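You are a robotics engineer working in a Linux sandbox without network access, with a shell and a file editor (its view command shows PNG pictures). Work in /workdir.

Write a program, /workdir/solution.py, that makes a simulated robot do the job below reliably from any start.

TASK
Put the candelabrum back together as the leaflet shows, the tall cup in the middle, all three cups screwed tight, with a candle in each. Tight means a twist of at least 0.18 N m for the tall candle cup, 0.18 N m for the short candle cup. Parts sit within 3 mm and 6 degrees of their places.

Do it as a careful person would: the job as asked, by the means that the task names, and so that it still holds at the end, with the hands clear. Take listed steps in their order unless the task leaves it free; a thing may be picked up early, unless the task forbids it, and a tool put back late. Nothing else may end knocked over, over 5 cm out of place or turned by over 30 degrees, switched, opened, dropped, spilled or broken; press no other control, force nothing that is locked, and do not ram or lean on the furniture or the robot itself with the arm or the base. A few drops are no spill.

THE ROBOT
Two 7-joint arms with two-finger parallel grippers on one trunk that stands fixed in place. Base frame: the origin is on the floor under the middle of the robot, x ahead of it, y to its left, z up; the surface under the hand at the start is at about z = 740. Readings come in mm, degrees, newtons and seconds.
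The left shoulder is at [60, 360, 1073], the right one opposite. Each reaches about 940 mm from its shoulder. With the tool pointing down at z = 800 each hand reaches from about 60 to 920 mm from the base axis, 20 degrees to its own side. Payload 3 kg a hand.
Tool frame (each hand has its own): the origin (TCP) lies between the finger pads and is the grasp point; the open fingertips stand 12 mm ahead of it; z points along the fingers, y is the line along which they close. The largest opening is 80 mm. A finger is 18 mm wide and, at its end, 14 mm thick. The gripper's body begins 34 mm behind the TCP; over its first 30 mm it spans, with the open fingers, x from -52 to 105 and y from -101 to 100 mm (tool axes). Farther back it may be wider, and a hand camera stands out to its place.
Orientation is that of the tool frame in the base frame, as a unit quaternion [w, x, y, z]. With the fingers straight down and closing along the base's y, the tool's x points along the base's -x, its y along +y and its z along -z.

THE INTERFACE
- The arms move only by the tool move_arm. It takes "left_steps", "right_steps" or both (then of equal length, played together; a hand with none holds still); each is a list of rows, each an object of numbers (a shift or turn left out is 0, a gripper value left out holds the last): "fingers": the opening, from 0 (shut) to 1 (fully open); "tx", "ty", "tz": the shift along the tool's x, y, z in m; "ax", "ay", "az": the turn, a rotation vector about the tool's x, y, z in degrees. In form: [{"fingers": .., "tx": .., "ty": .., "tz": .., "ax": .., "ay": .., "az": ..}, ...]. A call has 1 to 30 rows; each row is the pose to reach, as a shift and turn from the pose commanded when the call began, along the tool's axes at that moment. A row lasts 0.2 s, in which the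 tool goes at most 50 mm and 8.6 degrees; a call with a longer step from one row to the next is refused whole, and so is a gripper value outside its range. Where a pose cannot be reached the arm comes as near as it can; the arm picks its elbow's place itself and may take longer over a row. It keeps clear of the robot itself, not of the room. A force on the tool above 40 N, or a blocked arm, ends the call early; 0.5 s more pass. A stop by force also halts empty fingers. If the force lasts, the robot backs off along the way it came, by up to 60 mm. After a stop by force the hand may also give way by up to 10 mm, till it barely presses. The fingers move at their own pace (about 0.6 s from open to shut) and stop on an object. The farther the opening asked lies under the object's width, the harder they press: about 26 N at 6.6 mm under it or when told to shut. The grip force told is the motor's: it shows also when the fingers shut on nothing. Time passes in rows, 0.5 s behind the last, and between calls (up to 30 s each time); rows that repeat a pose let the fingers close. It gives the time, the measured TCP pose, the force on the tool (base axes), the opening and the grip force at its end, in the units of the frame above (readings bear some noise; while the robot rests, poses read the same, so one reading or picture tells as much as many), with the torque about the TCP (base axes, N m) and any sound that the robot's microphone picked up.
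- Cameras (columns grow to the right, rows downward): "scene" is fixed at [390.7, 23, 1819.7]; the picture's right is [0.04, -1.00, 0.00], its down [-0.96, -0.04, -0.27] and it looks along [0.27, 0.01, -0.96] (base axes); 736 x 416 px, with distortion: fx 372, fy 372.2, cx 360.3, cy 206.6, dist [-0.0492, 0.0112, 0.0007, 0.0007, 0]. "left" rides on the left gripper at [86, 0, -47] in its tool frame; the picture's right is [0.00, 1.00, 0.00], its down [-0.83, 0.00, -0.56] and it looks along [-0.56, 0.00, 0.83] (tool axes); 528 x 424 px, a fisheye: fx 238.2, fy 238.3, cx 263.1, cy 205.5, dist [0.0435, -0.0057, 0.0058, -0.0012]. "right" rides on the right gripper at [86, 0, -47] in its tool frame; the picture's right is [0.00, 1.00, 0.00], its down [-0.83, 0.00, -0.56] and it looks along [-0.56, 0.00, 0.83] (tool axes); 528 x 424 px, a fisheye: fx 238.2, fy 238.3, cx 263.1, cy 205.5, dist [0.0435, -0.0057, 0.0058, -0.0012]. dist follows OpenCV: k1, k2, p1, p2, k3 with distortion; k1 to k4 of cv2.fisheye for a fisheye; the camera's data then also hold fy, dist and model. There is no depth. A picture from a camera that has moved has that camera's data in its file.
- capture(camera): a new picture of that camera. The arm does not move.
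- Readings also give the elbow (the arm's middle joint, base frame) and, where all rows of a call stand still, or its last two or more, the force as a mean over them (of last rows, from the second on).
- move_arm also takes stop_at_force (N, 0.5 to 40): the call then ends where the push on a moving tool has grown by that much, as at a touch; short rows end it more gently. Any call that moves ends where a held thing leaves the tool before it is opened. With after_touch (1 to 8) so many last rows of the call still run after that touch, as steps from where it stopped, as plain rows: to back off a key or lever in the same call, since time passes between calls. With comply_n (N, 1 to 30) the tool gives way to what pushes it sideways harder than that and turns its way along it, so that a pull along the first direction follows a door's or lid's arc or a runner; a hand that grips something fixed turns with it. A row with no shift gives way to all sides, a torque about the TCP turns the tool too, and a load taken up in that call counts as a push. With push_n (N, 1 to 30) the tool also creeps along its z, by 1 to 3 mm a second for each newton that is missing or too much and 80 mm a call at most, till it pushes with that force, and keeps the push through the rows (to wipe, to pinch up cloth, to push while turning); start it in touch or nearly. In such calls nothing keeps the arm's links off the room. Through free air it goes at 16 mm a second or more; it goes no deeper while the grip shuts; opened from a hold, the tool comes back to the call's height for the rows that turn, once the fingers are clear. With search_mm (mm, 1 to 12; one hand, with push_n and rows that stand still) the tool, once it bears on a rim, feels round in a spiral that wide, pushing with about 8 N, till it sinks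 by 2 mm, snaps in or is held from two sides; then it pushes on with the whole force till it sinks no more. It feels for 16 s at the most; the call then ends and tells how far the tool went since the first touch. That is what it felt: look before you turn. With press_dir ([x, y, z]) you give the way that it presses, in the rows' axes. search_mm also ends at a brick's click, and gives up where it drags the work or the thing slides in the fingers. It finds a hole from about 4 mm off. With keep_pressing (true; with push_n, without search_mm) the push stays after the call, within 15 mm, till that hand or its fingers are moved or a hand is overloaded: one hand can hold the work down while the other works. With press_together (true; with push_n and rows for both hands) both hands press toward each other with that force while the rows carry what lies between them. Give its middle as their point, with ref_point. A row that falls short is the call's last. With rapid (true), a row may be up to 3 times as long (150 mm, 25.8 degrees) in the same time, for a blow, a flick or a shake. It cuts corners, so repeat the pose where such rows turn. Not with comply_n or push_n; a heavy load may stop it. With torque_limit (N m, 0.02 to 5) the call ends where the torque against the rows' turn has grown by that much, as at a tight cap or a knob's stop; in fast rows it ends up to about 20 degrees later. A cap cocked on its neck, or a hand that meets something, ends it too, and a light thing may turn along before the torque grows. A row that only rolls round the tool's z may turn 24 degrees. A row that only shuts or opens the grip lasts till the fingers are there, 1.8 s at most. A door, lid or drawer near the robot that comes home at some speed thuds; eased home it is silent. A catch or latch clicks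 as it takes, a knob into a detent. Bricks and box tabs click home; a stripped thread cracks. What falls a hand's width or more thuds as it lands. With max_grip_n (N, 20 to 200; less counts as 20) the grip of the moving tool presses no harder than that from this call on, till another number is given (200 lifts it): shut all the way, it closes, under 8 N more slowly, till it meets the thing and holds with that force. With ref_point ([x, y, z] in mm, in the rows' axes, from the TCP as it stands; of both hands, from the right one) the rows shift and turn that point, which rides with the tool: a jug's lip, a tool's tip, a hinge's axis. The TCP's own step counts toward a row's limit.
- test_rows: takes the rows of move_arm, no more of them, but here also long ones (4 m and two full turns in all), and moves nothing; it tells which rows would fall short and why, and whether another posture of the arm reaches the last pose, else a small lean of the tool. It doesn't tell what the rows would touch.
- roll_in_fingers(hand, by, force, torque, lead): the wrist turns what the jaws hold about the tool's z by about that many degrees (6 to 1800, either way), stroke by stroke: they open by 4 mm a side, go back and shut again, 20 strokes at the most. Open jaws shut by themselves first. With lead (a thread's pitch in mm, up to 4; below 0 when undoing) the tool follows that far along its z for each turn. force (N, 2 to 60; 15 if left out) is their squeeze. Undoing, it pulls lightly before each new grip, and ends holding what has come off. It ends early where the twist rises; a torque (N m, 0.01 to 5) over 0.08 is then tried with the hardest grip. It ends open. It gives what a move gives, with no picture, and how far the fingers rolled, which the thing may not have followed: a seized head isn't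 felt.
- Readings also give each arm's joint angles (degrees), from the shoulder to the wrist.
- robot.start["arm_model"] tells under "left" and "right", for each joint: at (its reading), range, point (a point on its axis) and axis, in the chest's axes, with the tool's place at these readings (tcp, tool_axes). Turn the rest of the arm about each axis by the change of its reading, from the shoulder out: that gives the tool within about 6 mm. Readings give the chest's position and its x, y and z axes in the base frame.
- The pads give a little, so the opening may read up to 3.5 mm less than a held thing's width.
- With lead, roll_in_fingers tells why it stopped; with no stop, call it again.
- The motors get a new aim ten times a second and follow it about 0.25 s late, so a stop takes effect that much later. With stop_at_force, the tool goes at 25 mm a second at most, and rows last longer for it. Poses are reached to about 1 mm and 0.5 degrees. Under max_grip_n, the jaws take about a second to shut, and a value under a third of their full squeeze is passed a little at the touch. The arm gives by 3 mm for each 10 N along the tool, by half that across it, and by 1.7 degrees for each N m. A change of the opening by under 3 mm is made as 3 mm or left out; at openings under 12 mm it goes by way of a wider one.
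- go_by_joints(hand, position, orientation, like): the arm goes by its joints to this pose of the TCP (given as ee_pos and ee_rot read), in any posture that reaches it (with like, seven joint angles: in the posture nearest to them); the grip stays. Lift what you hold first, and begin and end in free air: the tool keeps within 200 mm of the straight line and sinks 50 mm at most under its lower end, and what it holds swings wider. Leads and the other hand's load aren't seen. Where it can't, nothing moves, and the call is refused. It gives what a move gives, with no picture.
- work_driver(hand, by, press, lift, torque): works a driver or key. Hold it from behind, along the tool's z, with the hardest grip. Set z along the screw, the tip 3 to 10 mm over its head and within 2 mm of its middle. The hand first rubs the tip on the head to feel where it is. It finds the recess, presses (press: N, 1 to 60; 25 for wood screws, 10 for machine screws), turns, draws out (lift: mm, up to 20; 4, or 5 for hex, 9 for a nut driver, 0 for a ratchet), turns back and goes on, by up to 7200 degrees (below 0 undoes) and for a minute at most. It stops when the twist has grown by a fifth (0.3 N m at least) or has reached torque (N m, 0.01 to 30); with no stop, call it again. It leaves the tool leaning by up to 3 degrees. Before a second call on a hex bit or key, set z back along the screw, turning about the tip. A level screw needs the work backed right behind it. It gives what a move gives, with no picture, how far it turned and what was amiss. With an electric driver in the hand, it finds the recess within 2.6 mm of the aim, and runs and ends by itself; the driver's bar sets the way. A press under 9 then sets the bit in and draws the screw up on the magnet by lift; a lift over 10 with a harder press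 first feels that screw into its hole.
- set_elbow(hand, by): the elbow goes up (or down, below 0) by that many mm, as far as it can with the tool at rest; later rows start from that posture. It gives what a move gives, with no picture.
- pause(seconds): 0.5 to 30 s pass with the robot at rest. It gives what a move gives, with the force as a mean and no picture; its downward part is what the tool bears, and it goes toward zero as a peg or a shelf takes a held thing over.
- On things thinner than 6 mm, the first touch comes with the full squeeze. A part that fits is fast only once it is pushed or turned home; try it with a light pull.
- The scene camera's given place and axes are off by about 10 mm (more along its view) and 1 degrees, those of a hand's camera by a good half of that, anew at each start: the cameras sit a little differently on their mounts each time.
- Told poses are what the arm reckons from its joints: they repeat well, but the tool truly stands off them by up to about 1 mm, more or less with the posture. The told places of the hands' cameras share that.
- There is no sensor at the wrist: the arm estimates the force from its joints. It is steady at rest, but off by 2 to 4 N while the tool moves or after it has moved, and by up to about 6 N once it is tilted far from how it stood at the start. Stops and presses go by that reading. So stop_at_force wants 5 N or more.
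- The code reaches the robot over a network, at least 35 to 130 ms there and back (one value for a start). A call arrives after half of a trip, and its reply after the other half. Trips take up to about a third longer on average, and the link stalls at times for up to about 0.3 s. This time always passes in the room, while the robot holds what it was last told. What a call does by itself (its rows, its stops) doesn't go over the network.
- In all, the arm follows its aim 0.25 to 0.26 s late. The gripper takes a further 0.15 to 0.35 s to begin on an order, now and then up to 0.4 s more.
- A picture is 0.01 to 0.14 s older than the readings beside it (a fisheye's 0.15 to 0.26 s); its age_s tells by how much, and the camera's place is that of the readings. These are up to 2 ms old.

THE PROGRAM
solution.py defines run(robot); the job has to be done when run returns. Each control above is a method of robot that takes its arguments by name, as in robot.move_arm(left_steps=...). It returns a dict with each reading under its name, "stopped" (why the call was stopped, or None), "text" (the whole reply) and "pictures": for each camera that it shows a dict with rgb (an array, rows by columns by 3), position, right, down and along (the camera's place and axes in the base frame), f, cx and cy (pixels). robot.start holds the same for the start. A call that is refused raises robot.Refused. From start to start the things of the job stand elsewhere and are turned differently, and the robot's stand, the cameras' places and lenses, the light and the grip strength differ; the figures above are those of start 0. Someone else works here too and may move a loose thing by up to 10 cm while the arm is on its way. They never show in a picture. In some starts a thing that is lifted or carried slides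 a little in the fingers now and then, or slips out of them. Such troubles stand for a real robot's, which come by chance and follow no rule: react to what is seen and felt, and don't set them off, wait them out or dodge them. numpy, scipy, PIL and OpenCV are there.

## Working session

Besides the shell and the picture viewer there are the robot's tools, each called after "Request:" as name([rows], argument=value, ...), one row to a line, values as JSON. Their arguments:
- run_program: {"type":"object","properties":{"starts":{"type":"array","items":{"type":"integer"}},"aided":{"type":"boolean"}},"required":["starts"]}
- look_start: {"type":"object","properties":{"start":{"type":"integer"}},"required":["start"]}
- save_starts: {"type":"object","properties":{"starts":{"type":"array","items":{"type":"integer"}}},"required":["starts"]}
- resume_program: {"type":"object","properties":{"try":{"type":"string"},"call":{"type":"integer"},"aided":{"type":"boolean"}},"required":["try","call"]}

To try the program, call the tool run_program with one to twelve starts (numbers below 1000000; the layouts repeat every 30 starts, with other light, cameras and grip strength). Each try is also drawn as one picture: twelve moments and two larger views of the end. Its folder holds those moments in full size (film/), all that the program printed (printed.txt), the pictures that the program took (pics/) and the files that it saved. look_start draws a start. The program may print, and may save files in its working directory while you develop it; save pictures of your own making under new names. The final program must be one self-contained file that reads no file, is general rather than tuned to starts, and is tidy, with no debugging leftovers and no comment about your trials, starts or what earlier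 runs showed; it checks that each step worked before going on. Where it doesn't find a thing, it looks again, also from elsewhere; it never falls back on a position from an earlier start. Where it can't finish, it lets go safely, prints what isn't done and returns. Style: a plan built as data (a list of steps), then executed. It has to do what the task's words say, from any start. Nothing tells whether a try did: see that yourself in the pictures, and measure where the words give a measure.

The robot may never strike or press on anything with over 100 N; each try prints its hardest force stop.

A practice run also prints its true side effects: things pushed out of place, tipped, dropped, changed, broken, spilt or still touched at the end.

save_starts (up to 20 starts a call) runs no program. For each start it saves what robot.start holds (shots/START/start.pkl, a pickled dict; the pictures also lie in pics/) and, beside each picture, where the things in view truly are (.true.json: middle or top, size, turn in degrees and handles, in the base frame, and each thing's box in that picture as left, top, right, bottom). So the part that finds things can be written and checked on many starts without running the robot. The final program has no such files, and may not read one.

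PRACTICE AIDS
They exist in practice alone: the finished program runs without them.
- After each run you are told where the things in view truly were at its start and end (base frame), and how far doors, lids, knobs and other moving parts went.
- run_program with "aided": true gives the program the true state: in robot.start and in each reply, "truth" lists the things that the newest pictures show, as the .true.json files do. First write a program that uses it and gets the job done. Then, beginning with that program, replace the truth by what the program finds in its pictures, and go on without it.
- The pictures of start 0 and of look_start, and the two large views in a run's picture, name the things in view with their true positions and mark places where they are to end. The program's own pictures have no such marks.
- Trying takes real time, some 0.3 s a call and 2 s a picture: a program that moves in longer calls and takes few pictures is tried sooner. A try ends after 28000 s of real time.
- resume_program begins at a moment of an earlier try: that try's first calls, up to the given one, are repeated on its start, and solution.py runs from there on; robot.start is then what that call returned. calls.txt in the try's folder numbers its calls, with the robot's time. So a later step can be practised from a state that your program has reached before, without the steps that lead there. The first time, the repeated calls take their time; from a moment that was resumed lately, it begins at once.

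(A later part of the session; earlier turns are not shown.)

```bash
cd /workdir; cat src/c_vision.py
```

```text
# ---------------------------------------------------------------- pictures

def finger_boxes(opening):
    """Both fingers as boxes (low corner, high corner) in the tool frame."""
    boxes = []
    for side in (1, -1):
        for half, inner, outer, back, front in ((9, 0, 14, -8, 12), (10, 4, 21, -20, -8),
                                                (11, 8, 27, -34, -20)):
            low, high = sorted((side * (opening / 2 + inner), side * (opening / 2 + outer)))
            boxes.append(((-half, low, back), (half, high, front)))
    return boxes


PALM_BOX = ((-24, -102, -92), (24, 102, -34))
MOUNT = np.array([86.0, 0.0, -47.0])        # where a camera is meant to sit in the tool frame


class Eye:
    """A hand camera's own errors: of its place on the mount and of its colours."""

    def __init__(self):
        self.fix = np.zeros(6)      # shift and turn, in the camera's axes
        self.tint = None            # the table's colour as this camera shows it
        self.sightings = []         # (view, mark, height, pixel), to calibrate on


class View:
    """One picture of a hand camera."""

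    def __init__(self, eye, picture, tool_pos, tool_rot, opening, load=None):
        self.eye, self.lens, self.load = eye, picture, load
        self.rgb = np.asarray(picture["rgb"], np.float32)
        self.told_pos = tool_pos + tool_rot @ MOUNT
        self.told_axes = np.array([picture[k] for k in ("right", "down", "along")], float).T
        self.tool_pos, self.tool_rot, self.opening = tool_pos, tool_rot, opening
        self.maps = {}

    def pose(self, fix=None):
        fix = self.eye.fix if fix is None else fix
        return self.told_pos + self.told_axes @ fix[:3], self.told_axes @ turn(fix[3:])

    def bend(self, angle):
        k, square = self.lens["dist"], angle * angle
        return angle * (1 + square * (k[0] + square * (k[1] + square * (k[2] + square * k[3]))))

    def project(self, points, fix=None):
        origin, axes = self.pose(fix)
        local = (np.asarray(points) - origin) @ axes
        off = np.hypot(local[..., 0], local[..., 1]) + 1e-9
        scale = self.bend(np.minimum(np.arctan2(off, local[..., 2]), 1.5)) / off
        return np.stack([self.lens["cx"] + self.lens["f"] * scale * local[..., 0],
                         self.lens["cy"] + self.lens["fy"] * scale * local[..., 1]], -1)

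    def rays(self, pixels):
        x = (pixels[..., 0] - self.lens["cx"]) / self.lens["f"]
        y = (pixels[..., 1] - self.lens["cy"]) / self.lens["fy"]
        off = np.hypot(x, y) + 1e-9
        angle = off
        for _ in range(5):
            angle = angle * off / self.bend(angle)
        local = np.stack([x / off * np.sin(angle), y / off * np.sin(angle), np.cos(angle)], -1)
        return local @ self.pose()[1].T

    def on_level(self, pixel, z):
        origin, ray = self.pose()[0], self.rays(np.asarray(pixel, float))
        return origin + ray * (z - origin[2]) / min(ray[2], -1e-3)

    def scale(self, point):
        """Pixels to the mm at this point."""
        return self.lens["f"] / np.linalg.norm(point - self.pose()[0])

    def usable(self):
        """Where the picture shows the room, and not the gripper, its load or the lens's rim."""
        if "usable" not in self.maps:
            rows, columns = self.rgb.shape[:2]
            pixels = np.dstack(np.meshgrid(np.arange(0.5, columns, 2), np.arange(0.5, rows, 2)))
            rays = self.rays(pixels)
            free = rays @ self.pose()[1][:, 2] > np.cos(1.03)
            origin = (self.pose()[0] - self.tool_pos) @ self.tool_rot
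            inverse = 1.0 / (rays @ self.tool_rot + 1e-9)
            for low, high in finger_boxes(self.opening) + [PALM_BOX]:
                a, b = (np.array(low) - origin) * inverse, (np.array(high) - origin) * inverse
                free &= np.minimum(a, b).max(-1).clip(0) > np.maximum(a, b).min(-1)
            free = cv2.erode(free.astype(np.uint8), disc(2), borderValue=0)
            free = cv2.resize(free, (columns, rows), interpolation=cv2.INTER_NEAREST)
            self.maps["usable"] = free & (1 - self.cover([self.load], 6)) if self.load else free
        return self.maps["usable"]

    def shows(self, points):
        return sample(self.usable(), self.project(points)) > 0

    def overlooks(self, point, within=310.0):
        """Whether the camera looks down on this point steeply enough to judge what is there."""
        origin = self.pose()[0]
        return apart(origin, point) < min(within, 1.7 * (origin[2] - point[2]))

    def table_pixels(self):
        grid = np.mgrid[380:860:10, -300:520:10, TABLE:TABLE + 1].reshape(3, -1).T
        return self.project(grid[self.shows(grid)])

    def table_tint(self):
        logs = np.log(sample(self.rgb, self.table_pixels()) + 4)
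        return np.median(logs - logs.mean(1, keepdims=True), 0)

    def tones(self):
        """Yellowness, greenness and brightness as log ratios; the table's hue is zero."""
        if "tones" not in self.maps:
            red, green, blue = cv2.split(np.log(cv2.GaussianBlur(self.rgb, (0, 0), 0.7) + 4)
                                         - self.eye.tint.astype(np.float32))
            self.maps["tones"] = red - blue, green - (red + blue) / 2, (red + green + blue) / 3
        return self.maps["tones"]

    def warmth(self):
        """Yellowness with the part taken out that comes from shade; the table's is zero."""
        if "warmth" not in self.maps:
            yellow, _, bright = self.tones()
            warm = yellow + 0.14 * bright
            self.maps["warmth"] = warm - np.median(sample(warm, self.table_pixels()))
        return self.maps["warmth"]

    def likeness(self, stuff):
        """A map that drops by about 1 where a thing of this stuff ends."""
        if stuff not in self.maps:
            yellow, green, bright = self.tones()
            if stuff == "brass":
                glare = ramp(self.rgb[..., 0], 215, 245)
                like = np.maximum(ramp(yellow, 0.35, 0.8) * ramp(green + 0.15 * yellow, -0.12, 0.02), glare)
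            elif stuff == "ruby":
                like = ramp(-green, 0.08, 0.3)
            elif stuff == "wax":
                like = ramp(self.warmth(), 0.02, 0.2) - ramp(self.warmth(), 0.33, 0.48) + bright / 2
            elif stuff == "marble":
                like = green.clip(-0.05, 0.2) / 0.1 + yellow.clip(-0.1, 0.2) / 0.3
            else:
                like = -bright / 0.5 - yellow
            self.maps[stuff] = like.astype(np.float32)
        return self.maps[stuff]

    def colours(self):
        """Linear colours with the hue stressed, in which edges are pinned down."""
        if "colours" not in self.maps:
            red, green, blue = cv2.split(cv2.GaussianBlur(self.rgb, (0, 0), 0.6)
                                         * np.exp(-self.eye.tint).astype(np.float32))
            self.maps["colours"] = cv2.merge([red - blue, 1.5 * (green - (red + blue) / 2),
                                              (red + green + blue) / 6])
        return self.maps["colours"]

    def specks(self, stuff):
        """A mask of the pixels that look like this stuff."""
        if (stuff, "specks") not in self.maps:
            yellow, green, _ = self.tones()
            if stuff == "wax":
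                mask = opened(np.abs(self.warmth() - 0.25) < 0.14, 1)
            elif stuff == "marble":
                mask = opened((cv2.GaussianBlur(green, (0, 0), 2.0) > 0.045) & (yellow < 0.3), 2)
                mask = cv2.morphologyEx(mask.astype(np.uint8), cv2.MORPH_CLOSE, disc(7)) > 0
            else:
                mask = self.likeness(stuff) > 0.5
            self.maps[stuff, "specks"] = mask
        return self.maps[stuff, "specks"]

    def patches(self, stuff):
        """A mask of what may be a part of this stuff. Wax is told from paper by being narrow."""
        if (stuff, "patches") not in self.maps:
            mask = self.specks(stuff)
            if stuff == "wax":
                width = min(32, int(16 * self.scale(self.on_level((self.lens["cx"], 120), TABLE + 50))) + 3)
                mask = opened(mask & ~opened(ndimage.binary_fill_holes(mask), width), 2)
            self.maps[stuff, "patches"] = ndimage.binary_fill_holes(mask).astype(np.uint8)
        return self.maps[stuff, "patches"] * self.usable()

    def votes(self, stuff, hidden):
        """A map with 1 where this stuff shows, -1 where something else does and 0 where it can't be told."""
        return np.where(self.specks(stuff), 1, -1) * self.usable() * (hidden == 0)

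    def cover(self, parts, grow=0):
        """A mask of where these parts show."""
        mask = np.zeros(self.rgb.shape[:2], np.uint8)
        for part in parts:
            draw(mask, [self.project(part.at(piece)) for piece in part.kind.slices])
        return cv2.dilate(mask, disc(grow)) if grow else mask


def sample(image, pixels):
    """The image at these pixels; zero outside it."""
    flat = np.ascontiguousarray(pixels, np.float32).reshape(-1, 2)
    if not len(flat):
        return np.zeros(pixels.shape[:-1] + image.shape[2:], image.dtype)
    padded = np.resize(flat, (-(-len(flat) // 256), 256, 2))
    values = cv2.remap(image, padded, None, cv2.INTER_LINEAR).reshape(-1, *image.shape[2:])
    return values[:len(flat)].reshape(pixels.shape[:-1] + image.shape[2:])


def draw(mask, pieces):
    for pixels in pieces:
        cv2.fillConvexPoly(mask, cv2.convexHull(np.round(pixels * 16).astype(np.int32)), 1, shift=4)


# ---------------------------------------------------------------- fitting outlines

def outline(view, part):
    """Points on the part that bound it in this view, with their outward normals in the picture."""
    points = part.at(part.kind.points)
    pixels = view.project(points)
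    corner = pixels.min(0) - 3
    size = pixels.max(0) + 3 - corner
    zoom = float(np.clip(400 / size.max(), 2, 8))
    mask = np.zeros(np.ceil(size[::-1] * zoom).astype(int), np.uint8)
    cuts = np.cumsum([len(piece) for piece in part.kind.slices])[:-1]
    draw(mask, np.split((pixels - corner) * zoom, cuts))
    line = max(cv2.findContours(mask, cv2.RETR_EXTERNAL, cv2.CHAIN_APPROX_NONE)[0], key=len)
    line = ndimage.gaussian_filter1d(line[:, 0] / zoom + corner, 0.5 * zoom, axis=0, mode="wrap")
    way = np.roll(line, -int(zoom), 0) - np.roll(line, int(zoom), 0)
    every = max(int(1.5 * zoom), len(line) // 160)
    line, way = line[::every], way[::every]
    normals = way[:, ::-1] * (-1, 1) / (np.linalg.norm(way, axis=1, keepdims=True) + 1e-9)
    origin = view.pose()[0]
    nearest = np.linalg.norm(line[:, None] - pixels[None, ::2], axis=2).argmin(1) * 2
    depth = np.linalg.norm(points[nearest] - origin, axis=1, keepdims=True)
    return origin + view.rays(line) * depth, normals


def hole_outline(view, part):
    radius, height = part.kind.hole
    points = part.at(ring(radius, (0, 0, height)))
    pixels = view.project(points)
    way = np.roll(pixels, -1, 0) - np.roll(pixels, 1, 0)
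    normals = way[:, ::-1] * (-1, 1) / (np.linalg.norm(way, axis=1, keepdims=True) + 1e-9)
    return points, normals * np.sign(((pixels - pixels.mean(0)) * normals).sum())


def find_edges(view, stuff, pixels, normals, reach):
    """How far out along each normal the stuff's edge lies, and how clear it is (0 to 1)."""
    steps = np.arange(-reach - 1.5, reach + 1.6, 0.5)
    spots = pixels[:, None] + normals[:, None] * steps[:, None]
    colours = sample(view.colours(), spots)
    sharp = np.linalg.norm(colours[:, 4:-2] - colours[:, 2:-4], axis=2)
    if stuff == "steel":
        clear = ramp(np.linalg.norm(colours[:, 6:] - colours[:, :-6], axis=2), 2, 12)
    else:
        like = sample(view.likeness(stuff), spots)
        clear = ramp(like[:, :-6] - like[:, 6:], 0.1, 0.7)
    steps = steps[3:-3]
    merit = clear * sharp
    best = (merit * np.exp(-0.7 * (steps / reach) ** 2)).argmax(1)
    near = np.abs(steps - steps[best, None]) < 1.1
    weights = near * merit ** 2 + 1e-9
    return (weights * steps).sum(1) / weights.sum(1), clear[np.arange(len(best)), best]


def measure(view, part, reach, hidden=None):
    """Outline points, normals, edge offsets and clearness for what this view shows of the part."""
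    lines = [(part.kind.stuff, *outline(view, part))]
    if part.kind.hole and (part.state != "fitted" or part.kind in CUPS):
        toward = view.pose()[0] - part.middle
        facing = part.rot[:, 2] @ toward / np.linalg.norm(toward)
        if facing * part.kind.hole[0] * view.scale(part.middle) > 3.0:
            lines.append(("hole", *hole_outline(view, part)))
    found = []
    for stuff, points, normals in lines:
        pixels = view.project(points)
        keep = sample(view.usable(), pixels) > 0
        if hidden is not None and stuff != "hole":
            keep &= sample(hidden, pixels + normals) == 0
        found.append((points[keep], normals[keep],
                      *find_edges(view, stuff, pixels[keep], normals[keep], reach)))
    return [np.concatenate(column) for column in zip(*found)]


def shifts(*ways, doubt=30.0):
    """Freedoms of a fit: (shift and turn for one unit, how many units it may be off)."""
    return [(np.r_[way, 0, 0, 0], doubt) for way in ways]


def turns(*axes, doubt=30.0):
    return [(np.r_[0, 0, 0, axis], doubt) for axis in axes]


def on_table(part):
    """The freedoms of a part that rests on the table."""
    round_from_above = abs(part.rot[2, 2]) > 0.9 and not part.kind.extra
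    return shifts((1, 0, 0), (0, 1, 0)) + ([] if round_from_above else turns(UP))


def fit(part, views, freedoms=None, reaches=(8, 4, 2), hidden=None):
    """Moves a copy of the part till its outline lies on the pictures' edges.

    Returns the copy and the share of its visible outline that the pictures bear out.
    """
    freedoms = freedoms or on_table(part)
    ways = np.array([way for way, _ in freedoms], float)
    stiffness = np.diag([doubt ** -2.0 for _, doubt in freedoms])
    hidden = hidden or {}
    moved = np.zeros(len(ways))
    for reach in reaches:
        slopes, offsets, weights = [], [], []
        for view in views:
            points, normals, offset, clear = measure(view, part, reach, hidden.get(view))
            flows = ways[:, None, :3] + np.cross(np.radians(ways[:, None, 3:]), points - part.middle)
            change = (view.project(points + 0.1 * flows) - view.project(points)) / 0.1
            slopes.append((change * normals).sum(2).T)
            offsets.append(offset)
            weights.append(clear)
        slopes, offsets, weights = map(np.concatenate, (slopes, offsets, weights))
        if len(offsets) < 12:
            return part, 0.0
        step = np.zeros(len(ways))
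        for spread in reach * np.array([1.0, 0.6, 0.4, 0.3, 0.3]):
            trust = weights / (1 + ((offsets - slopes @ step) / spread) ** 2) ** 2
            step = np.linalg.solve(slopes.T @ (trust[:, None] * slopes) + stiffness,
                                   slopes.T @ (trust * offsets) - stiffness @ moved)
        moved += step
        shift, spin = step @ ways[:, :3], turn(step @ ways[:, 3:])
        part = replace(part, pos=part.middle + shift + spin @ (part.pos - part.middle),
                       rot=spin @ part.rot)
    return part, float(np.mean(weights * np.exp(-((offsets - slopes @ step) / 1.2) ** 2)))


def blobs(view, stuff, known=()):
    """Patches of this stuff that no known part explains.

    Each is (middle pixel, area in pixels, the two pixels at the ends of its long axis).
    """
    mask = view.patches(stuff) & (1 - view.cover(known, 2))
    count, labels, stats, middles = cv2.connectedComponentsWithStats(mask)
    found = []
    for index in range(1, count):
        if stats[index, cv2.CC_STAT_AREA] >= 40:
            pixels = np.argwhere(labels == index)[:, ::-1] - middles[index]
            spread, axes = np.linalg.eigh(pixels.T @ pixels / len(pixels))
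            half = axes[:, 1] * np.sqrt(spread[1])
            found.append((middles[index], len(pixels), (middles[index] - half, middles[index] + half)))
    return found


def seeing(views, part):
    """The views that show the part well."""
    points = part.at(part.kind.points[::7])
    return [view for view in views if view.shows(points).mean() > 0.8 and view.overlooks(part.middle, np.inf)]


def candidates(lost, views, known):
    """Poses in which these lost parts of one kind may rest in the views, as (support, part)."""
    kind, tilts = lost[0].kind, {tilt for part in lost for tilt in part.tilts}
    guesses = [(1.0, replace(part)) for part in lost if not part.tumbled]
    for view in views:
        for middle, area, ends in blobs(view, kind.stuff, known):
            for tilt in tilts:
                z = resting(kind, (0, 0), 0, tilt).middle[2]
                place = view.on_level(middle, z)
                if not (280 < place[0] < 1050 and -480 < place[1] < 750):
                    continue
                yaw = yaw_of(view.on_level(ends[1], z) - view.on_level(ends[0], z))
                for way in ((yaw, yaw + 180) if 0 < tilt < 180 else (yaw if kind.extra else 0,)):
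                    part = resting(kind, place, way, tilt)
                    misfit = abs(np.log(area / (view.cover([part]).sum() + 1.0)))
                    if misfit < 0.75:
                        guesses.append((misfit, part))
    tried, found = [], []
    hidden = {view: view.cover(known, 1) for view in views}
    for _, part in sorted(guesses, key=lambda guess: guess[0]):
        if any(apart(part.middle, other.middle) < 0.4 * kind.radius + 4
               and part.rot[:, 2] @ other.rot[:, 2] > 0.9 for other in tried):
            continue
        tried.append(part)
        good = seeing(views, part)
        if len(good) >= min(2, len(views)):
            part, support = fit(part, good, reaches=(12, 6, 3, 2) if kind is BASE else (6, 3, 2),
                                hidden=hidden)
            found.append((support, part))
            tried.append(part)
    return found


# ---------------------------------------------------------------- calibrating

def calibrate(eye, free_heights=False):
    """Finds the camera's true place on the hand from marks that it saw from several poses."""
    sightings = eye.sightings
    marks = {mark: index for index, mark in enumerate({s[1]: 0 for s in sightings})}
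    which = np.array([marks[s[1]] for s in sightings])
    heights = np.array([s[2] for s in sightings])
    pixels = np.array([s[3] for s in sightings])
    groups = {view: np.array([s[0] is view for s in sightings]) for view, *_ in sightings}
    places = np.array([view.on_level(pixel, z) for view, _, z, pixel in sightings])
    doubts = np.array([np.hypot(0.3, 0.3 * s[0].scale(p)) for s, p in zip(sightings, places)])
    first = np.array([places[which == index].mean(0) for index in range(len(marks))])
    first[:, 2] = 0.0

    def errors(values):
        fix, spots = values[:6], values[6:].reshape(-1, 3)
        points = spots[which] + heights[:, None] * UP
        seen = np.empty_like(pixels)
        for view, group in groups.items():
            seen[group] = view.project(points[group], fix)
        return np.r_[((seen - pixels) / doubts[:, None]).ravel(), fix / (8, 8, 8, 1, 1, 1),
                     spots[:, 2] / (6.0 if free_heights else 0.2)]

    eye.fix = least_squares(errors, np.r_[eye.fix, first.ravel()], loss="cauchy", f_scale=2.0,
                            max_nfev=25).x[:6]
    for view in groups:
        view.maps.pop("usable", None)


def calibrate_roughly(eye, views):
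    """A first calibration on the middles of small brass patches."""
    marks = []
    for view in views:
        for middle, area, _ in blobs(view, "brass"):
            place = view.on_level(middle, TABLE + 12)
            size = np.sqrt(area) / view.scale(place)
            whole = view.shows(place + ring(0.8 * size, (0, 0, 0), count=12)).all()
            if whole and 14 < size < 60:
                mark = next((m for m in marks if apart(m[0][0], place) < 22), None)
                if mark is None:
                    marks.append([(place, view, middle)])
                else:
                    mark.append((place, view, middle))
    eye.sightings = [(view, index, TABLE + 12, pixel) for index, mark in enumerate(marks)
                     if len(mark) >= 3 for _, view, pixel in mark]
    if len(eye.sightings) >= 9:
        calibrate(eye, free_heights=True)
    eye.sightings = []


def note_sighting(view, part, hidden):
    """Keeps the pixel at which this view shows the part, for calibrating."""
    seen, support = fit(part, [view], reaches=(4, 2, 2), hidden={view: hidden})
    if support > 0.6:
        view.eye.sightings.append((view, (part, part.moves), seen.middle[2], view.project(seen.middle)))
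```

```bash
cd /workdir; cat src/d_room.py src/e_arm.py src/f_hand.py src/g_bench.py
```

```text
# ---------------------------------------------------------------- the room

class Room:
    """What stands on and around the table besides the parts, as maps of the distance to it."""
    CELL, CORNER, SIZE = 2.5, np.array([200.0, -600.0]), (400, 580)
    LOW_HEIGHT = 32.0           # of racks and trays
    LEAN = 0.42                 # how far a propped-up leaflet recedes for each mm of height

    def __init__(self, views, parts):
        x, y = np.indices(self.SIZE) * self.CELL + self.CORNER[:, None, None]
        cells = np.dstack([x, y, np.full(self.SIZE, TABLE)])
        seen, bare, bright = np.zeros((3, *self.SIZE))
        for view in views:
            pixels = view.project(cells)
            yellow, green, warm = (sample(cv2.GaussianBlur(tone, (0, 0), 1.0), pixels)
                                   for tone in (*view.tones()[:2], view.warmth()))
            rays = cells - view.pose()[0]
            steep = ramp(-rays[..., 2] / np.linalg.norm(rays, axis=2), 0.35, 0.7)
            weight = steep * sample(view.usable() & (1 - view.cover(parts, 3)), pixels)
            seen += weight
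            bare += weight * ((warm < 0.1) & (np.abs(green) < 0.06))
            bright += weight * (yellow > 0.5)
        to_part = np.min([np.hypot(x - cx, y - cy) - radius for part in parts
                          for cx, cy, radius, _ in columns(part)], 0)
        labels, _ = ndimage.label(opened((bare > 0.3 * seen) | ((seen < 0.5) & (to_part < 30)), 2))
        table = labels == np.bincount(labels[labels > 0]).argmax()
        coloured = cv2.dilate(opened(~table & (bright > 0.6 * seen), 3).astype(np.uint8), disc(4)) > 0
        labels, _ = ndimage.label(opened(~table & ~coloured, 5) & (x > 370))
        large = np.bincount(labels.ravel()) * self.CELL ** 2 > 120 ** 2
        tall = ndimage.binary_fill_holes(large[labels] & (labels > 0))
        self.wall = float(np.median(np.where(table, y, 0).max(1)[(x[:, 0] > 420) & (x[:, 0] < 800)]))
        self.masks = opened(~table & ~tall, 5) & (x > 370), tall & (y < self.wall - 25), ~table
        self.low, self.leaning, self.edge = (
            ndimage.distance_transform_edt(~mask).astype(np.float32) * self.CELL for mask in self.masks)

    def lookup(self, distances, points):
        index = np.round((points[..., :2] - self.CORNER) / self.CELL).astype(int)
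        return distances[index[..., 0].clip(0, self.SIZE[0] - 1), index[..., 1].clip(0, self.SIZE[1] - 1)]

    def distance(self, points):
        height = points[..., 2] - TABLE
        low = np.hypot(self.lookup(self.low, points), (height - self.LOW_HEIGHT).clip(0))
        drawn_back = points - self.LEAN * height[..., None] * np.array([1.0, 0.0, 0.0])
        return np.minimum(np.minimum(low, 0.9 * self.lookup(self.leaning, drawn_back)),
                          self.wall - points[..., 1])


def columns(part):
    """Upright cylinders (x, y, radius, top) that enclose the part."""
    kind = part.kind
    if abs(part.rot[2, 2]) < 0.9 and not kind.extra:
        heights = np.linspace(0.3 * kind.radius, kind.height - 0.3 * kind.radius, 6)
        spine = part.at(heights[:, None] * UP)
        return np.c_[spine[:, :2], np.full(6, kind.radius + 1), spine[:, 2] + kind.radius]
    found = []
    for piece in kind.slices:
        points = part.at(piece)
        middle = points[:, :2].mean(0)
        found.append([*middle, np.linalg.norm(points[:, :2] - middle, axis=1).max(), points[:, 2].max()])
    return np.array(found)


# ---------------------------------------------------------------- the arms
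# A pose is (x, y, z, yaw, pitch): the fingers close along a level line, and lean toward yaw by
# pitch. Yaw isn't wrapped, so it also tells which way the wrist is wound.

def tool_axes(poses):
    yaw, pitch = np.radians(poses[..., 3:4]), np.radians(poses[..., 4:5])
    ahead = np.concatenate([np.cos(yaw), np.sin(yaw), 0 * yaw], -1)
    return np.stack([-np.cos(pitch) * ahead - np.sin(pitch) * UP, np.cross(UP, ahead),
                     np.sin(pitch) * ahead - np.cos(pitch) * UP], -1)


def raised(pose, by):
    return pose + np.array([0.0, 0.0, by, 0.0, 0.0])


def between(waypoints, step=14.0, spin=7.0):
    """Poses along the straight legs through these waypoints, without the first."""
    legs = []
    for a, b in zip(waypoints, waypoints[1:]):
        count = max(np.linalg.norm(b[:3] - a[:3]) / step, np.linalg.norm(b[3:] - a[3:]) / spin, 1)
        legs.append(np.linspace(a, b, int(np.ceil(count)) + 1)[1:])
    return np.vstack(legs)


def finger_balls(opening):
    """Balls (x, y, z, radius with a margin) that cover the fingers, in the tool frame."""
    return np.array([(x, side * (opening / 2 + out), z, 5.5) for side in (1, -1) for x in (-6, 0, 6)
                     for out, z in ((3, 9), (11, 9), (11, 0), (17, -10), (23, -22), (23, -30))])


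PALM_BALLS = np.array(
    [(x, y, -45, 17) for x in (-13, 0, 13) for y in np.linspace(-90, 90, 13)]
    + [(0, y, z, 31) for y in np.linspace(-78, 78, 7) for z in (-68, -95)]
    + [(-43, y, z, 14) for y in (-8, 8) for z in (-49, -61, -73)]
    + [(45, 0, -77, 14), (60, 0, -70, 14), (90, 0, -54, 25)]
    + [(0, y, -128, 40) for y in (-62, 62)] + [(0, 0, z, 58) for z in (-130, -170, -210, -250)], float)


class Arm:
    """The kinematics of one arm."""

    def __init__(self, name, start):
        model, chest = start["arm_model"][name], np.array(start["chest axes"], float)
        self.inward = -1.0 if name == "left" else 1.0
        self.first = np.array(model["at"], float)
        self.points = np.array(start["chest position"]) + np.array(model["point"]) @ chest
        self.axes = np.array(model["axis"]) @ chest
        self.axes /= np.linalg.norm(self.axes, axis=1, keepdims=True)
        self.tcp = np.array(start[name + "_ee_pos"], float)
        self.rot = matrix_of(start[name + "_ee_rot"])
        self.shoulder = self.points[0]
        self.limits = np.array(model["range"], float) + (6, -6)
        self.limits[3] = 41, 172
        self.limits[4] = -70, 70

    def chain(self, angles):
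        """Points on the joints' axes, these axes, the TCP and the tool's axes, for many postures."""
        rot, shift = np.eye(3), np.zeros((len(angles), 3))
        points, axes = [], []
        for point, axis, angle in zip(self.points, self.axes, np.radians(angles - self.first).T):
            points.append(rot @ point + shift)
            cross = np.cross(np.eye(3), axis)
            rot = rot @ (np.eye(3) + np.sin(angle)[:, None, None] * cross
                         + (1 - np.cos(angle))[:, None, None] * (cross @ cross))
            axes.append(rot @ axis)
            shift = points[-1] - rot @ point
        return np.stack(points, 1), np.stack(axes, 1), rot @ self.tcp + shift, rot @ self.rot

    def improve(self, angles, poses, locked=()):
        """The least change of the joints toward these poses, and what they missed them by."""
        points, axes, tcp, rot = self.chain(angles)
        miss = np.c_[poses[:, :3] - tcp, 150 * np.cross(rot, tool_axes(poses), axis=1).sum(2)]
        slopes = np.concatenate([np.cross(axes, tcp[:, None] - points), 300 * axes], 2)
        slopes[:, list(locked)] = 0.0
        step = np.linalg.solve(slopes @ slopes.transpose(0, 2, 1) + 30 * np.eye(7),
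                               slopes @ miss[..., None])[..., 0]
        step /= np.maximum(1, np.abs(step).max(1, keepdims=True) / 0.35)
        return angles + np.degrees(step), np.linalg.norm(miss, axis=1)

    def solve(self, poses):
        """The usual postures for these poses, and which of them the arm reaches with room to spare.

        In them the elbow is up, and the upper arm never points outward.
        """
        flange = poses[:, :3] - 207 * tool_axes(poses)[..., 2] - self.shoulder
        bearing = np.degrees(np.arctan2(flange[:, 1], flange[:, 0]))
        angles = np.tile([0.0, 10.0, 0.0, 115.0, 0.0, 55.0, 0.0], (len(poses), 1))
        angles[:, 0] = (bearing * self.inward).clip(3) * self.inward * np.sign(self.axes[0, 2])
        angles[:, 6] = (poses[:, 3] - bearing) * np.sign(self.axes[6, 2])
        for _ in range(16):
            angles, miss = self.improve(angles, poses, locked=[0])
            angles[:, 3] = angles[:, 3].clip(33, 178)
        within = (angles > self.limits[:, 0]) & (angles < self.limits[:, 1])
        return angles, within.all(1) & (miss < 1.5)

    def follow(self, angles, pose):
        """The posture that the robot itself takes for a pose close by; it drifts from the usual one."""
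        for _ in range(2):
            angles = self.improve(angles[None], pose[None])[0][0]
        return angles

    def has_drifted(self, angles, usual):
        """Whether the elbow is far from its usual place, or sticks out to the side more than usual."""
        now, meant = self.chain(np.array([angles, usual]))[0][:, 3] - self.shoulder
        return np.linalg.norm(now - meant) > 70 or -self.inward * now[1] > max(48, 12 - self.inward * meant[1])

    def link_balls(self, angles):
        """Balls that cover the wrist, the forearm and the elbow in these postures."""
        points, axes, tcp, rot = self.chain(angles)
        wrist, elbow = points[:, 5], points[:, 3]
        back = axes[:, 4] * np.sign(((elbow - wrist) * axes[:, 4]).sum(1, keepdims=True))
        side = axes[:, 5] * self.inward * np.sign(self.axes[5, 1])
        middles = [(wrist + tcp - 207 * rot[..., 2]) / 2] + [
            wrist + along * back + out * side
            for along, out in ((0, 0), (0, 72), (65, 80), (130, 72), (195, 40), (260, 0), (340, 0))]
        middles += [elbow + 58 * axes[:, 3], elbow - 58 * axes[:, 3]]
        radii = np.tile([68.0, 72, 76, 72, 70, 75, 80, 85, 62, 62], (len(angles), 1))
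        return np.dstack([np.stack(middles, 1), radii])

    def within_reach(self, pose):
        """The pose, shifted level if the arm would have to stretch or fold up for it."""
        flange = pose[:3] - 207 * tool_axes(pose)[:, 2] - self.shoulder
        out = np.hypot(*flange[:2])
        wanted = np.clip(out, 340 if flange[2] < 170 else 290, 84 + np.sqrt(700 ** 2 - flange[2] ** 2))
        return pose + np.r_[flange[:2] / out * (wanted - out), 0, 0, 0]


def distance_to(cylinders, points):
    """How far each point is from the nearest of these upright cylinders."""
    nearest = np.full(points.shape[:-1], 500.0)
    for x, y, radius, top in cylinders:
        aside = np.hypot(points[..., 0] - x, points[..., 1] - y) - radius
        nearest = np.minimum(nearest, np.hypot(aside.clip(0), (points[..., 2] - top).clip(0)))
    return nearest


SPARE = 16.0                    # how much wider than a part the fingers open for it


class Hand:
    """One arm with its gripper and camera."""

    def __init__(self, robot, reading, name):
        self.robot, self.reading, self.name = robot, reading, name
        self.arm, self.eye = Arm(name, robot.start), Eye()
        self.held = None            # the part in the fingers
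        self.hold = None            # a copy of that part, placed in the tool frame

    @property
    def pos(self):
        return np.array(self.reading[self.name + "_ee_pos"], float)

    @property
    def rot(self):
        return matrix_of(self.reading[self.name + "_ee_rot"])

    @property
    def angles(self):
        return np.array(self.reading[self.name + "_joint angles"], float)

    @property
    def opening(self):
        return float(self.reading[self.name + "_gripper_width"])

    @property
    def pose(self):
        rot = self.rot
        yaw = yaw_of(np.cross(rot[:, 1], UP))
        wound = yaw_of(self.pos - self.arm.shoulder) + self.angles[6] * np.sign(self.arm.axes[6, 2])
        pitch = np.degrees(np.arctan2(rot[:, 2] @ heading(yaw), -rot[2, 2]))
        return np.r_[self.pos, wound + wrap(yaw - wound), pitch]

    def call(self, control, **arguments):
        """Runs one of the robot's controls; tells why it stopped, if it did."""
        try:
            self.reading.update(getattr(self.robot, control)(**arguments))
        except self.robot.Refused as refusal:
            raise Upset(f"the robot refused: {refusal}") from refusal
        if self.held and self.opening < 0.4 * self.held.kind.width:
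            raise Dropped(self.let_slip())
        return self.reading["stopped"]

    def rows(self, rows, **options):
        return self.call("move_arm", **{self.name + "_steps": rows}, **options)

    def move(self, *waypoints, pace=36.0, opening=None, **options):
        """Goes along straight legs, so many mm to a row; tells why it stopped, if it did."""
        poses = between([self.pose, *np.repeat(waypoints, 2, axis=0)], pace, 7.5)
        fingers = {} if opening is None else {"fingers": min(1.0, opening / 80)}
        for batch in np.array_split(poses, -(-len(poses) // 26)):
            steps = np.c_[(batch[:, :3] - self.pos) @ self.rot / 1000, turn_of(self.rot.T @ tool_axes(batch))]
            stop = self.rows([dict(zip(("tx", "ty", "tz", "ax", "ay", "az"), step), **fingers)
                              for step in steps.tolist()], **options)
            if stop:
                return stop
        return None

    def go(self, *waypoints, **options):
        """A move through free air."""
        stop = self.move(*waypoints, **options)
        if stop:
            raise Upset(f"the {self.name} hand was stopped on its way: {stop}")

    def lower(self, pose, force, pace=4.0):
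        """Goes slowly toward the pose till it touches something; tells how far it fell short."""
        self.move(pose, pace=pace, stop_at_force=force)
        return self.pos[2] - pose[2]

    def take_posture(self, angles):
        """Swings the elbow round while the tool stays where it is."""
        stop = self.call("go_by_joints", hand=self.name, position=self.pos.tolist(),
                         orientation=list(self.reading[self.name + "_ee_rot"]), like=angles.tolist())
        if stop:
            raise Upset(f"the {self.name} arm was stopped: {stop}")

    def grip(self, opening):
        self.rows([{"fingers": float(min(1.0, opening / 80))}])

    def roll(self, by):
        """Turns the tool clockwise about its axis; tells the twist against that, in N m."""
        self.rows([{"az": by}])
        return self.reading[self.name + "_ft_torque"][2]

    def look(self):
        picture = self.robot.capture(camera=self.name)["pictures"][self.name]
        return View(self.eye, picture, self.pos, self.rot, self.opening, self.held and self.carried())

    def carried(self):
        """The held part where it is now."""
        return replace(self.hold, pos=self.pos + self.rot @ self.hold.pos, rot=self.rot @ self.hold.rot)

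    def let_slip(self):
        """Notes that the held part is gone from the fingers; returns it."""
        part, self.held, self.hold = self.held, None, None
        below = resting(part.kind, self.pos)
        part.pos, part.rot, part.state, part.tumbled = below.pos, below.rot, "lost", True
        return part

    def release(self):
        """Opens the fingers; returns the part that they held."""
        part, carried = self.held, self.carried()
        self.held = self.hold = None
        part.pos, part.rot, part.state = carried.pos, carried.rot, "loose"
        part.moves += 1
        self.grip(part.kind.width + SPARE)
        return part


def hold_of(part, pose):
    """The part in the tool frame once the fingers have shut on it at this pose, and centred it."""
    axes = tool_axes(pose)
    hold = replace(part, pos=(part.pos - pose[:3]) @ axes, rot=axes.T @ part.rot, state="held")
    hold.pos[1] -= hold.at((0, 0, part.kind.grip))[1]
    return hold


# ---------------------------------------------------------------- getting about

PARKED = {"left": np.array([370.0, 400.0, 1100.0, 0.0, 0.0]),
          "right": np.array([380.0, -480.0, 1100.0, 0.0, 0.0])}
YAWS = np.arange(-270, 271, 15)
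HALF_TURNS = np.arange(-360, 361, 180)


def grasp_pose(part, yaw, pitch):
    pose = np.array([0.0, 0.0, 0.0, yaw, pitch])
    axes = tool_axes(pose)
    pose[:3] = part.at((0, 0, part.kind.grip)) - (5 if part.rot[2, 2] > 0.9 else 6.5) * axes[:, 2]
    pose[2] = max(pose[2], part.span[0] + 1.5 - 12 * axes[2, 2] + 9 * abs(axes[2, 0]))
    return pose


def grasp_poses(part, pitch):
    if part.kind is ARM:
        yaws = yaw_of(part.rot[:, 0]) + np.add.outer(HALF_TURNS, (0, -12, 12, -24, 24)).ravel()
    else:
        yaws = YAWS if part.rot[2, 2] > 0.9 else yaw_of(part.rot[:, 2]) + HALF_TURNS
    return np.array([grasp_pose(part, yaw, pitch) for yaw in yaws])


def hover_over(part):
    """How far over the grasp the fingers are clear of the part, and the camera has it in view."""
    return max(40.0, part.span[1] + 25 - part.at((0, 0, part.kind.grip))[2])


def upright_pitch(hold):
    """The pitch at which the held part stands upright."""
    return float(np.degrees(np.arctan2(-hold.rot[0, 2], -hold.rot[2, 2])))


def held_at(hold, foot, yaw):
    """The pose that brings the held part, upright, with its foot to this point."""
    pose = np.array([0.0, 0.0, 0.0, yaw, upright_pitch(hold)])
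    pose[:3] = foot - tool_axes(pose) @ hold.pos
    return pose


class Bench:
    """What is known of the table, and how the hands get about over it."""

    def __init__(self, robot):
        reading = dict(robot.start)
        self.left, self.right = self.hands = [Hand(robot, reading, name) for name in HANDS]
        self.parts = []
        self.room = None

    def other(self, hand):
        return self.right if hand is self.left else self.left

    def standing(self, but=None):
        """All parts that no hand holds."""
        return [part for part in self.parts if part.state != "held" and part is not but]

    def clearance(self, hand, poses, opening, parts, hold=None, target=None):
        """The room left around the hand, its load and its arm at each pose; -100 if out of reach.

        The target is a part that only the fingers may touch.
        """
        angles, reached = hand.arm.solve(poses)
        gaps = np.full(len(poses), -100.0)
        if not reached.any():
            return gaps
        poses, links = poses[reached], hand.arm.link_balls(angles[reached])
        tips = finger_balls(opening)
        if hold is not None:
            points = hold.at(hold.kind.points[::5])
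            tips = np.vstack([tips, np.c_[points, np.full(len(points), 3.0)]])
        balls = np.vstack([tips, PALM_BALLS])
        middles = poses[:, None, :3] + balls[:, :3] @ tool_axes(poses).transpose(0, 2, 1)
        middles = np.concatenate([middles, links[..., :3]], 1)
        distance = distance_to([c for part in parts for c in columns(part)], middles)
        if self.room:
            distance = np.minimum(distance, self.room.distance(middles))
        body = distance[:, len(tips):]
        np.minimum(body, middles[:, len(tips):, 2] - TABLE, out=body)
        idle = self.other(hand)
        parked = PARKED[idle.name]
        for *middle, radius in [(*raised(parked, 70)[:3], 125),
                                *idle.arm.link_balls(idle.arm.solve(parked[None])[0])[0]]:
            np.minimum(body, np.linalg.norm(middles[:, len(tips):] - middle, axis=2) - radius, out=body)
        if target is not None:
            palm = slice(len(tips), len(balls))
            to_target = cKDTree(target.at(target.kind.points)).query(middles[:, palm])[0]
            distance[:, palm][to_target < balls[palm, 3] - 2] = 0.0
        gaps[reached] = (distance - np.r_[balls[:, 3], links[0, :, 3]]).min(1)
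        return gaps

    def easiest(self, hand, poses, lift, opening, parts, sweep=(), **others):
        """Of these poses, one that has room on the way down to it and needs little turning.

        It also has room to turn by the angles of the sweep. Returns it with the least clearance, or (None, 0).
        """
        if not len(poses):
            return None, 0.0
        ways = [raised(poses, lift * share) for share in (0.0, 0.4, 1.0)] + [poses + (0, 0, 0, by, 0) for by in sweep]
        gaps = self.clearance(hand, np.vstack(ways), opening, parts, **others).reshape(len(ways), -1).min(0)
        turning = (np.abs(poses[:, 3] - hand.pose[3])
                   + 0.5 * np.abs(poses[:, 3] - yaw_of(poses[0, :3] - hand.arm.shoulder)))
        best = np.where(gaps > 1, np.minimum(gaps, 18) - turning / 22, -np.inf).argmax()
        return (poses[best], gaps[best]) if gaps[best] > 1 else (None, 0.0)

    def routes(self, hand, start, goal):
        """Ways from start to goal: up, across and down, some with a halt to turn the wrist."""
        if apart(start, goal) < 25:
            yield [goal]
        shoulder = hand.arm.shoulder
        in_front = shoulder + 480 * heading(20 * hand.arm.inward)
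        lowest = TABLE + 100 + (hand.hold.at(hand.hold.kind.points)[:, 2].max() if hand.held else 0)
        for height in np.arange(max(start[2], goal[2], lowest), 1135, 30):
            ends = [hand.arm.within_reach(raised(pose, height - pose[2])) for pose in (start, goal)]
            yield [*ends, goal]
            for halt in ((start + goal) / 2, in_front):
                halts = [hand.arm.within_reach(np.r_[
                    halt[:2], height, end[3] + yaw_of(halt[:3] - shoulder) - yaw_of(end[:3] - shoulder), end[4]])
                    for end in ends]
                yield [ends[0], *halts, ends[1], goal]

    def find_route(self, hand, goal, opening):
        start, parts = hand.pose, self.standing()
        at_ends = self.clearance(hand, np.array([start, goal]), opening, parts, hand.hold)
        best, best_score = None, -np.inf
        for route in self.routes(hand, start, goal):
            poses = between([start, *route])
            if 25 - 0.25 * len(poses) < best_score:
                continue
            gaps = self.clearance(hand, poses, opening, parts, hand.hold)
            off = [np.linalg.norm((poses - end) * (1, 1, 0, 1.5, 1.5), axis=1) for end in (start, goal)]
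            if at_ends[0] == -100:
                gaps[(gaps == -100) & (np.linalg.norm(poses - start, axis=1) < 60)] = 25
            excused = np.max([(25 - max(gap, 0)) * ramp(d, 70, 10) for gap, d in zip(at_ends, off)], 0)
            score = min(25, (gaps + excused.clip(0)).min()) - 0.25 * len(poses)
            if gaps.min() >= max(min(0, *at_ends) - 1, -20) and score > best_score:
                best, best_score = route, score
        return best

    def travel(self, hand, goal, opening=None):
        """Goes to the goal by a free route, the other hand parked."""
        idle = self.other(hand)
        if goal is not PARKED[hand.name] and apart(idle.pos, PARKED[idle.name]) > 30:
            self.travel(idle, PARKED[idle.name])
        width = max(hand.opening, opening or 0)
        route = self.find_route(hand, goal, width)
        if route is None:
            raise NoWay(f"there is no free way for the {hand.name} hand")
        options = dict(pace=34.0 if hand.held else 42.0, opening=opening)
        ahead, angles = [], hand.angles
        for start, corner in zip([hand.pose, *route], route):
            poses = between([start, corner])
            gaps = self.clearance(hand, poses, width, self.standing(), hand.hold)
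            for pose, usual, gap in zip(poses, hand.arm.solve(poses)[0], gaps):
                angles = hand.arm.follow(angles, pose)
                if gap > 15 and hand.arm.has_drifted(angles, usual):
                    hand.go(*ahead, pose, **options)
                    hand.take_posture(usual)
                    ahead, angles = [], usual
            ahead.append(corner)
        hand.go(*ahead, **options)
```

```bash
cd /workdir; cat src/h_lookout.py
```

```text
# ---------------------------------------------------------------- keeping track of the parts

OUTLOOKS = {                    # (x, y, yaw, pitch) from which the cameras cover the table
    "right": ((430, -150, 0, -20), (520, -130, 80, -15), (720, -170, 80, -10), (700, -130, 0, -10),
              (620, -90, -70, -15)),
    "left": ((440, 360, 0, -20), (500, 300, -85, -15), (720, 320, -85, -10), (720, 380, 0, -10),
             (740, 300, 80, -10), (520, 270, 80, -15), (660, 170, 0, -10))}
OUTLOOK_HEIGHT = 1030.0


def outlooks(hand, height=OUTLOOK_HEIGHT, aside=0.0):
    return [hand.arm.within_reach(np.array([x, y + aside * hand.arm.inward, height, yaw, pitch], float))
            for x, y, yaw, pitch in OUTLOOKS[hand.name]]


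def gap_between(a, b):
    """How far two parts are apart as seen from above."""
    a, b = columns(a)[:, None], columns(b)[None]
    return (np.linalg.norm(a[..., :2] - b[..., :2], axis=2) - a[..., 2] - b[..., 2]).min()


class Lookout(Bench):
    """Finds the parts, and notices when they are moved."""

    def __init__(self, robot):
        super().__init__(robot)
        self.parts = [replace(resting(kind, (-500, 0), tilt=kind.tilts[0]), state="lost")
                      for kind, count in INVENTORY.items() for _ in range(count)]
        self.base = self.parts[0]
        self.rod = Part(ROD, self.base.pos, state="fitted")
        self.parts.append(self.rod)
        self.seats = {self.rod: (MIDDLE, 0.0)}      # each fitted part's post and height
        self.swing = 0.0                            # the direction of the cross arm
        self.oddities = []                          # places of patches that have been looked into

    def which(self, *states):
        return [part for part in self.parts if part.state in states]

    def post(self, side):
        """The point of the table under the rod, or under one of the cross arm's studs."""
        return self.base.pos + side * STUD_OUT * heading(self.swing)

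    def seated(self, kind, side, height):
        return Part(kind, self.post(side) + height * UP, turn(self.swing * UP), "fitted")

    def arrange(self):
        """Moves the fitted parts along with the base and the cross arm."""
        for part, seat in self.seats.items():
            placed = self.seated(part.kind, *seat)
            part.pos, part.rot, part.state = placed.pos, placed.rot, "fitted"

    def put(self, part, seen):
        part.moves += part.state == "lost" or apart(part.middle, seen.middle) > 6
        part.pos, part.rot, part.state, part.tumbled = seen.pos, seen.rot, "loose", False
        self.arrange()

    def hiding(self, view, part):
        """A mask of where other parts cover this one, or blend in with it."""
        camera = view.pose()[0]
        far = np.linalg.norm(part.middle - camera)
        return view.cover([other for other in self.which("loose", "fitted") if other is not part and (
            other.kind.stuff == part.kind.stuff or np.linalg.norm(other.middle - camera) < far)], 1)

    def refit(self, part, views, freedoms=None, reaches=(5, 3, 2)):
        return fit(part, views, freedoms, reaches, {view: self.hiding(view, part) for view in views})

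    def survey(self):
        """Looks the table over, calibrates the cameras, finds the parts and maps the room."""
        views = []
        for hand in (self.right, self.left):
            own = []
            for pose in outlooks(hand):
                self.travel(hand, pose)
                own.append(hand.look())
            hand.eye.tint = np.median([view.table_tint() for view in own], 0)
            calibrate_roughly(hand.eye, own)
            views += own
        self.identify(views)
        for part in self.which("loose"):
            for view in seeing(views, part):
                note_sighting(view, part, self.hiding(view, part))
        for hand in self.hands:
            calibrate(hand.eye)
        for part in self.which("loose"):
            self.put(part, self.refit(part, seeing(views, part))[0])
        self.identify(views)
        self.room = Room(views, self.which("loose", "fitted"))
        if self.which("lost"):
            self.find_lost(self.left)
            self.room = Room(views, self.parts)

    def identify(self, views):
        """Looks for the lost parts in these views: first for the large ones, then for the small."""
        for large in (True, False):
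            lost = [part for part in self.which("lost") if (part.kind in (BASE, ARM)) == large]
            known = self.which("loose") if self.base.state == "lost" else self.which("loose", "fitted")
            found = [entry for kind in dict.fromkeys(part.kind for part in lost)
                     for entry in candidates([part for part in lost if part.kind is kind], views, known)]
            for support, seen in sorted(found, key=lambda entry: -entry[0]):
                wanted = [part for part in lost if part.kind is seen.kind and part.state == "lost"]
                if (wanted and support > self.proof_needed(seen)
                        and all(gap_between(seen, other) > -8 for other in self.which("loose"))):
                    self.put(min(wanted, key=lambda part: apart(part.middle, seen.middle)), seen)

    def proof_needed(self, seen):
        """The support that a find needs: more if it's off the bare table, or has fallen over."""
        if self.room and self.room.lookup(self.room.leaning, seen.middle) == 0:
            return 1.0
        if self.room and self.room.lookup(self.room.low, seen.middle) == 0:
            return 0.68
        return 0.25 if seen.kind is BASE else 0.42 if seen.tilts[0] == seen.kind.tilts[0] else 0.55

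    def strays(self, view):
        """(stuff, place) for the patches on the bare table that no known part explains."""
        for stuff in ("brass", "ruby", "wax", "marble"):
            known = [part for part in self.which("loose", "fitted")]
            for middle, area, _ in blobs(view, stuff, known):
                place = view.on_level(middle, TABLE + 15)
                size = np.sqrt(area) / view.scale(place)
                if (size > (45 if stuff == "marble" else 14) and view.overlooks(place)
                        and self.room.lookup(self.room.edge, place) > 20
                        and distance_to(np.vstack([columns(part) for part in known]), place) > 8
                        and all(apart(place, other) > 25 for other in self.oddities)):
                    self.oddities.append(place)
                    yield stuff, place

    def is_there(self, part, view):
        """Whether the picture shows the part where it should be; None if it can't tell."""
        hidden, own = self.hiding(view, part), view.cover([part]) > 0
        votes = view.votes(part.kind.stuff, hidden)[own]
        if (not view.overlooks(part.middle) or view.shows(part.at(part.kind.points)).mean() < 0.6
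                or np.abs(votes).sum() <= 0.5 * own.sum()):
            return None
        if votes.sum() > (0.3 if part is self.base else -0.1) * np.abs(votes).sum():
            return True
        seen, support = fit(part, [view], reaches=(5, 3, 2), hidden={view: hidden})
        return support > 0.3 and apart(seen.middle, part.middle) < 8

    def follow_swing(self, view):
        """Turns the model of the fitted cross arm to where the picture shows it; tells by how much."""
        riders = [part for part, (post, _) in self.seats.items()
                  if part.kind is ARM or (post != MIDDLE and part.kind.stuff == "brass")]
        others = [part for part in self.which("loose", "fitted") if part not in (self.base, *riders)]
        votes = view.votes("brass", view.cover(others, 1))

        def agreement(by):
            spin, foot = turn(by * UP), self.base.pos
            return votes[view.cover([replace(part, pos=foot + spin @ (part.pos - foot), rot=spin @ part.rot)
                                     for part in riders]) > 0].sum()

        rough = max(range(-90, 91, 3), key=lambda by: agreement(by) - 3 * abs(by))
        by = max(rough + np.arange(-2, 2.1, 0.5), key=agreement)
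        if abs(by) <= 2 or agreement(by) <= max(0, agreement(0) + 150):
            return 0.0
        self.swing += by
        self.arrange()
        return by

    def look(self, hand):
        """Takes a picture and holds the parts against it; none may have been moved."""
        view, turned = hand.look(), 0.0
        if (self.cross_arm().state == "fitted" and apart(self.base.pos, view.pose()[0]) < 260
                and self.is_there(self.base, view) is not False):
            turned = self.follow_swing(view)
        there = {part: self.is_there(part, view) for part in self.which("loose")}
        before = {part: part.middle for part in there}
        for part in there:
            if there[part] is False:
                part.state = "lost"
        self.identify([view])
        for stuff, place in list(self.strays(view)):
            for part in there:
                if (there[part] is None and part.kind.stuff == stuff
                        and apart(part.middle, place) < 115 + part.kind.radius):
                    part.state = "lost"
        for part, place in before.items():
            if part.state == "lost" or apart(part.middle, place) > 6:
                raise Upset(f"the {part.kind.name} isn't where it was")
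        if abs(turned) > 7:
            raise Upset("the cross arm has turned")
        return view

    def find_lost(self, hand):
        """Looks from one place after another till all parts are found, with this hand first."""
        if not self.which("lost"):
            return
        last = self.which("lost")[0].middle
        height = max(OUTLOOK_HEIGHT - 40, 45 + max(part.span[1] for part in self.standing()))
        height += 55 if hand.held else 0
        places = [(hand, hand.arm.within_reach(np.r_[last[:2] - 30 * heading(yaw)[:2], height, yaw, -10]))
                  for yaw in yaw_of(last - hand.arm.shoulder) + hand.arm.inward * np.array([0, 90])
                  if last[0] > 0]
        for aside in (0.0, 70.0):
            for looker in sorted(self.hands, key=lambda each: apart(each.arm.shoulder, last)):
                poses = outlooks(looker, max(height, OUTLOOK_HEIGHT), aside)
                places += [(looker, pose) for pose in sorted(poses, key=lambda pose: apart(pose, last))]
        views = []
        for looker, pose in places:
            try:
                self.travel(looker, pose)
            except NoWay:
                continue
            views.append(looker.look())
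            self.identify(views[-6:])
            if not self.which("lost"):
                return
            for part in self.which("lost"):
                part.tumbled |= len(views) >= 2
        raise Failed("can't find the " + " and the ".join(part.kind.name for part in self.which("lost")))

    def topmost(self, side):
        """What the next part goes onto at this post: the bright threaded end of the rod or stud, or a cup."""
        stack = [part for part, (post, _) in self.seats.items() if post == side and part.kind.hole]
        if stack and stack[-1].kind in CUPS:
            return stack[-1]
        radius, top = (ROD if side == MIDDLE else STUD).profile[-1]
        top += 0.0 if side == MIDDLE else self.cross_arm().pos[2] - TABLE
        foot = max([top - 15.2] + [part.pos[2] + part.kind.hole[1] - TABLE for part in stack])
        end = Kind("end of the post", "steel", ((radius, foot), (radius, top - 0.5), (radius - 0.5, top)))
        return self.seated(end, side, 0.0)

    def cross_arm(self):
        return next(part for part in self.parts if part.kind is ARM)

    def aim(self, view, side):
        """Where the top of this post is, by this picture."""
        top = self.topmost(side)
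        hidden = {view: self.hiding(view, top)} if top.kind in CUPS else None
        seen, support = max((fit(replace(top, pos=top.at((x, y, 0))), [view],
                                 shifts((1, 0, 0), (0, 1, 0), doubt=2.0), (5, 3, 2, 2), hidden)
                             for x in (0, -3, 3) for y in (0, -3, 3, -6, 6)),
                            key=lambda entry: entry[1] - 0.02 * apart(entry[0].pos, top.pos))
        if support < 0.45:
            self.base.state = "lost"
            raise Upset(f"the {top.kind.name} isn't to be seen")
        if side == MIDDLE:
            self.put(self.base, replace(self.base, pos=self.base.pos + seen.pos - top.pos))
        else:
            self.swing += wrap(yaw_of(side * (seen.pos - self.base.pos)) - self.swing)
            self.arrange()
        return seen.at((0, 0, seen.kind.height))

    def check_hold(self, hand, view):
        """Takes the held part's place between the fingers from the picture, and follows it if it has slid."""
        bare, part = View(hand.eye, view.lens, view.tool_pos, view.tool_rot, view.opening), hand.carried()
        across = shifts(hand.rot[:, 1], doubt=0.5)
        sliding = shifts(UP, doubt=3.0) + shifts(hand.rot[:, 0], doubt=0.3) + turns(hand.rot[:, 1], doubt=2.0)
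        seen, support = fit(part, [bare], across + sliding, (14, 7, 3, 2))
        if support < 0.4 or np.abs(seen.at(part.kind.points) - part.at(part.kind.points)).max() < 2.5:
            seen, support = fit(part, [bare], across, (3, 2))
        if support >= 0.4:
            hand.hold = replace(seen, pos=(seen.pos - hand.pos) @ hand.rot, rot=hand.rot.T @ seen.rot)

    def is_seated(self, part, view):
        """Whether the picture shows a fitted part at its place, rather than higher up or not at all."""
        alike = [other for other in self.which("loose", "fitted")
                 if other is not part and (other.kind.stuff in (part.kind.stuff, "steel") or other.kind in CUPS)]
        votes = view.votes(part.kind.stuff, view.cover(alike, 1))
        agreed, rise = max((votes[view.cover([replace(part, pos=part.pos + rise * UP)]) > 0].sum(), rise)
                           for rise in range(-4, 40, 2))
        return agreed > 0 and rise <= 4
```

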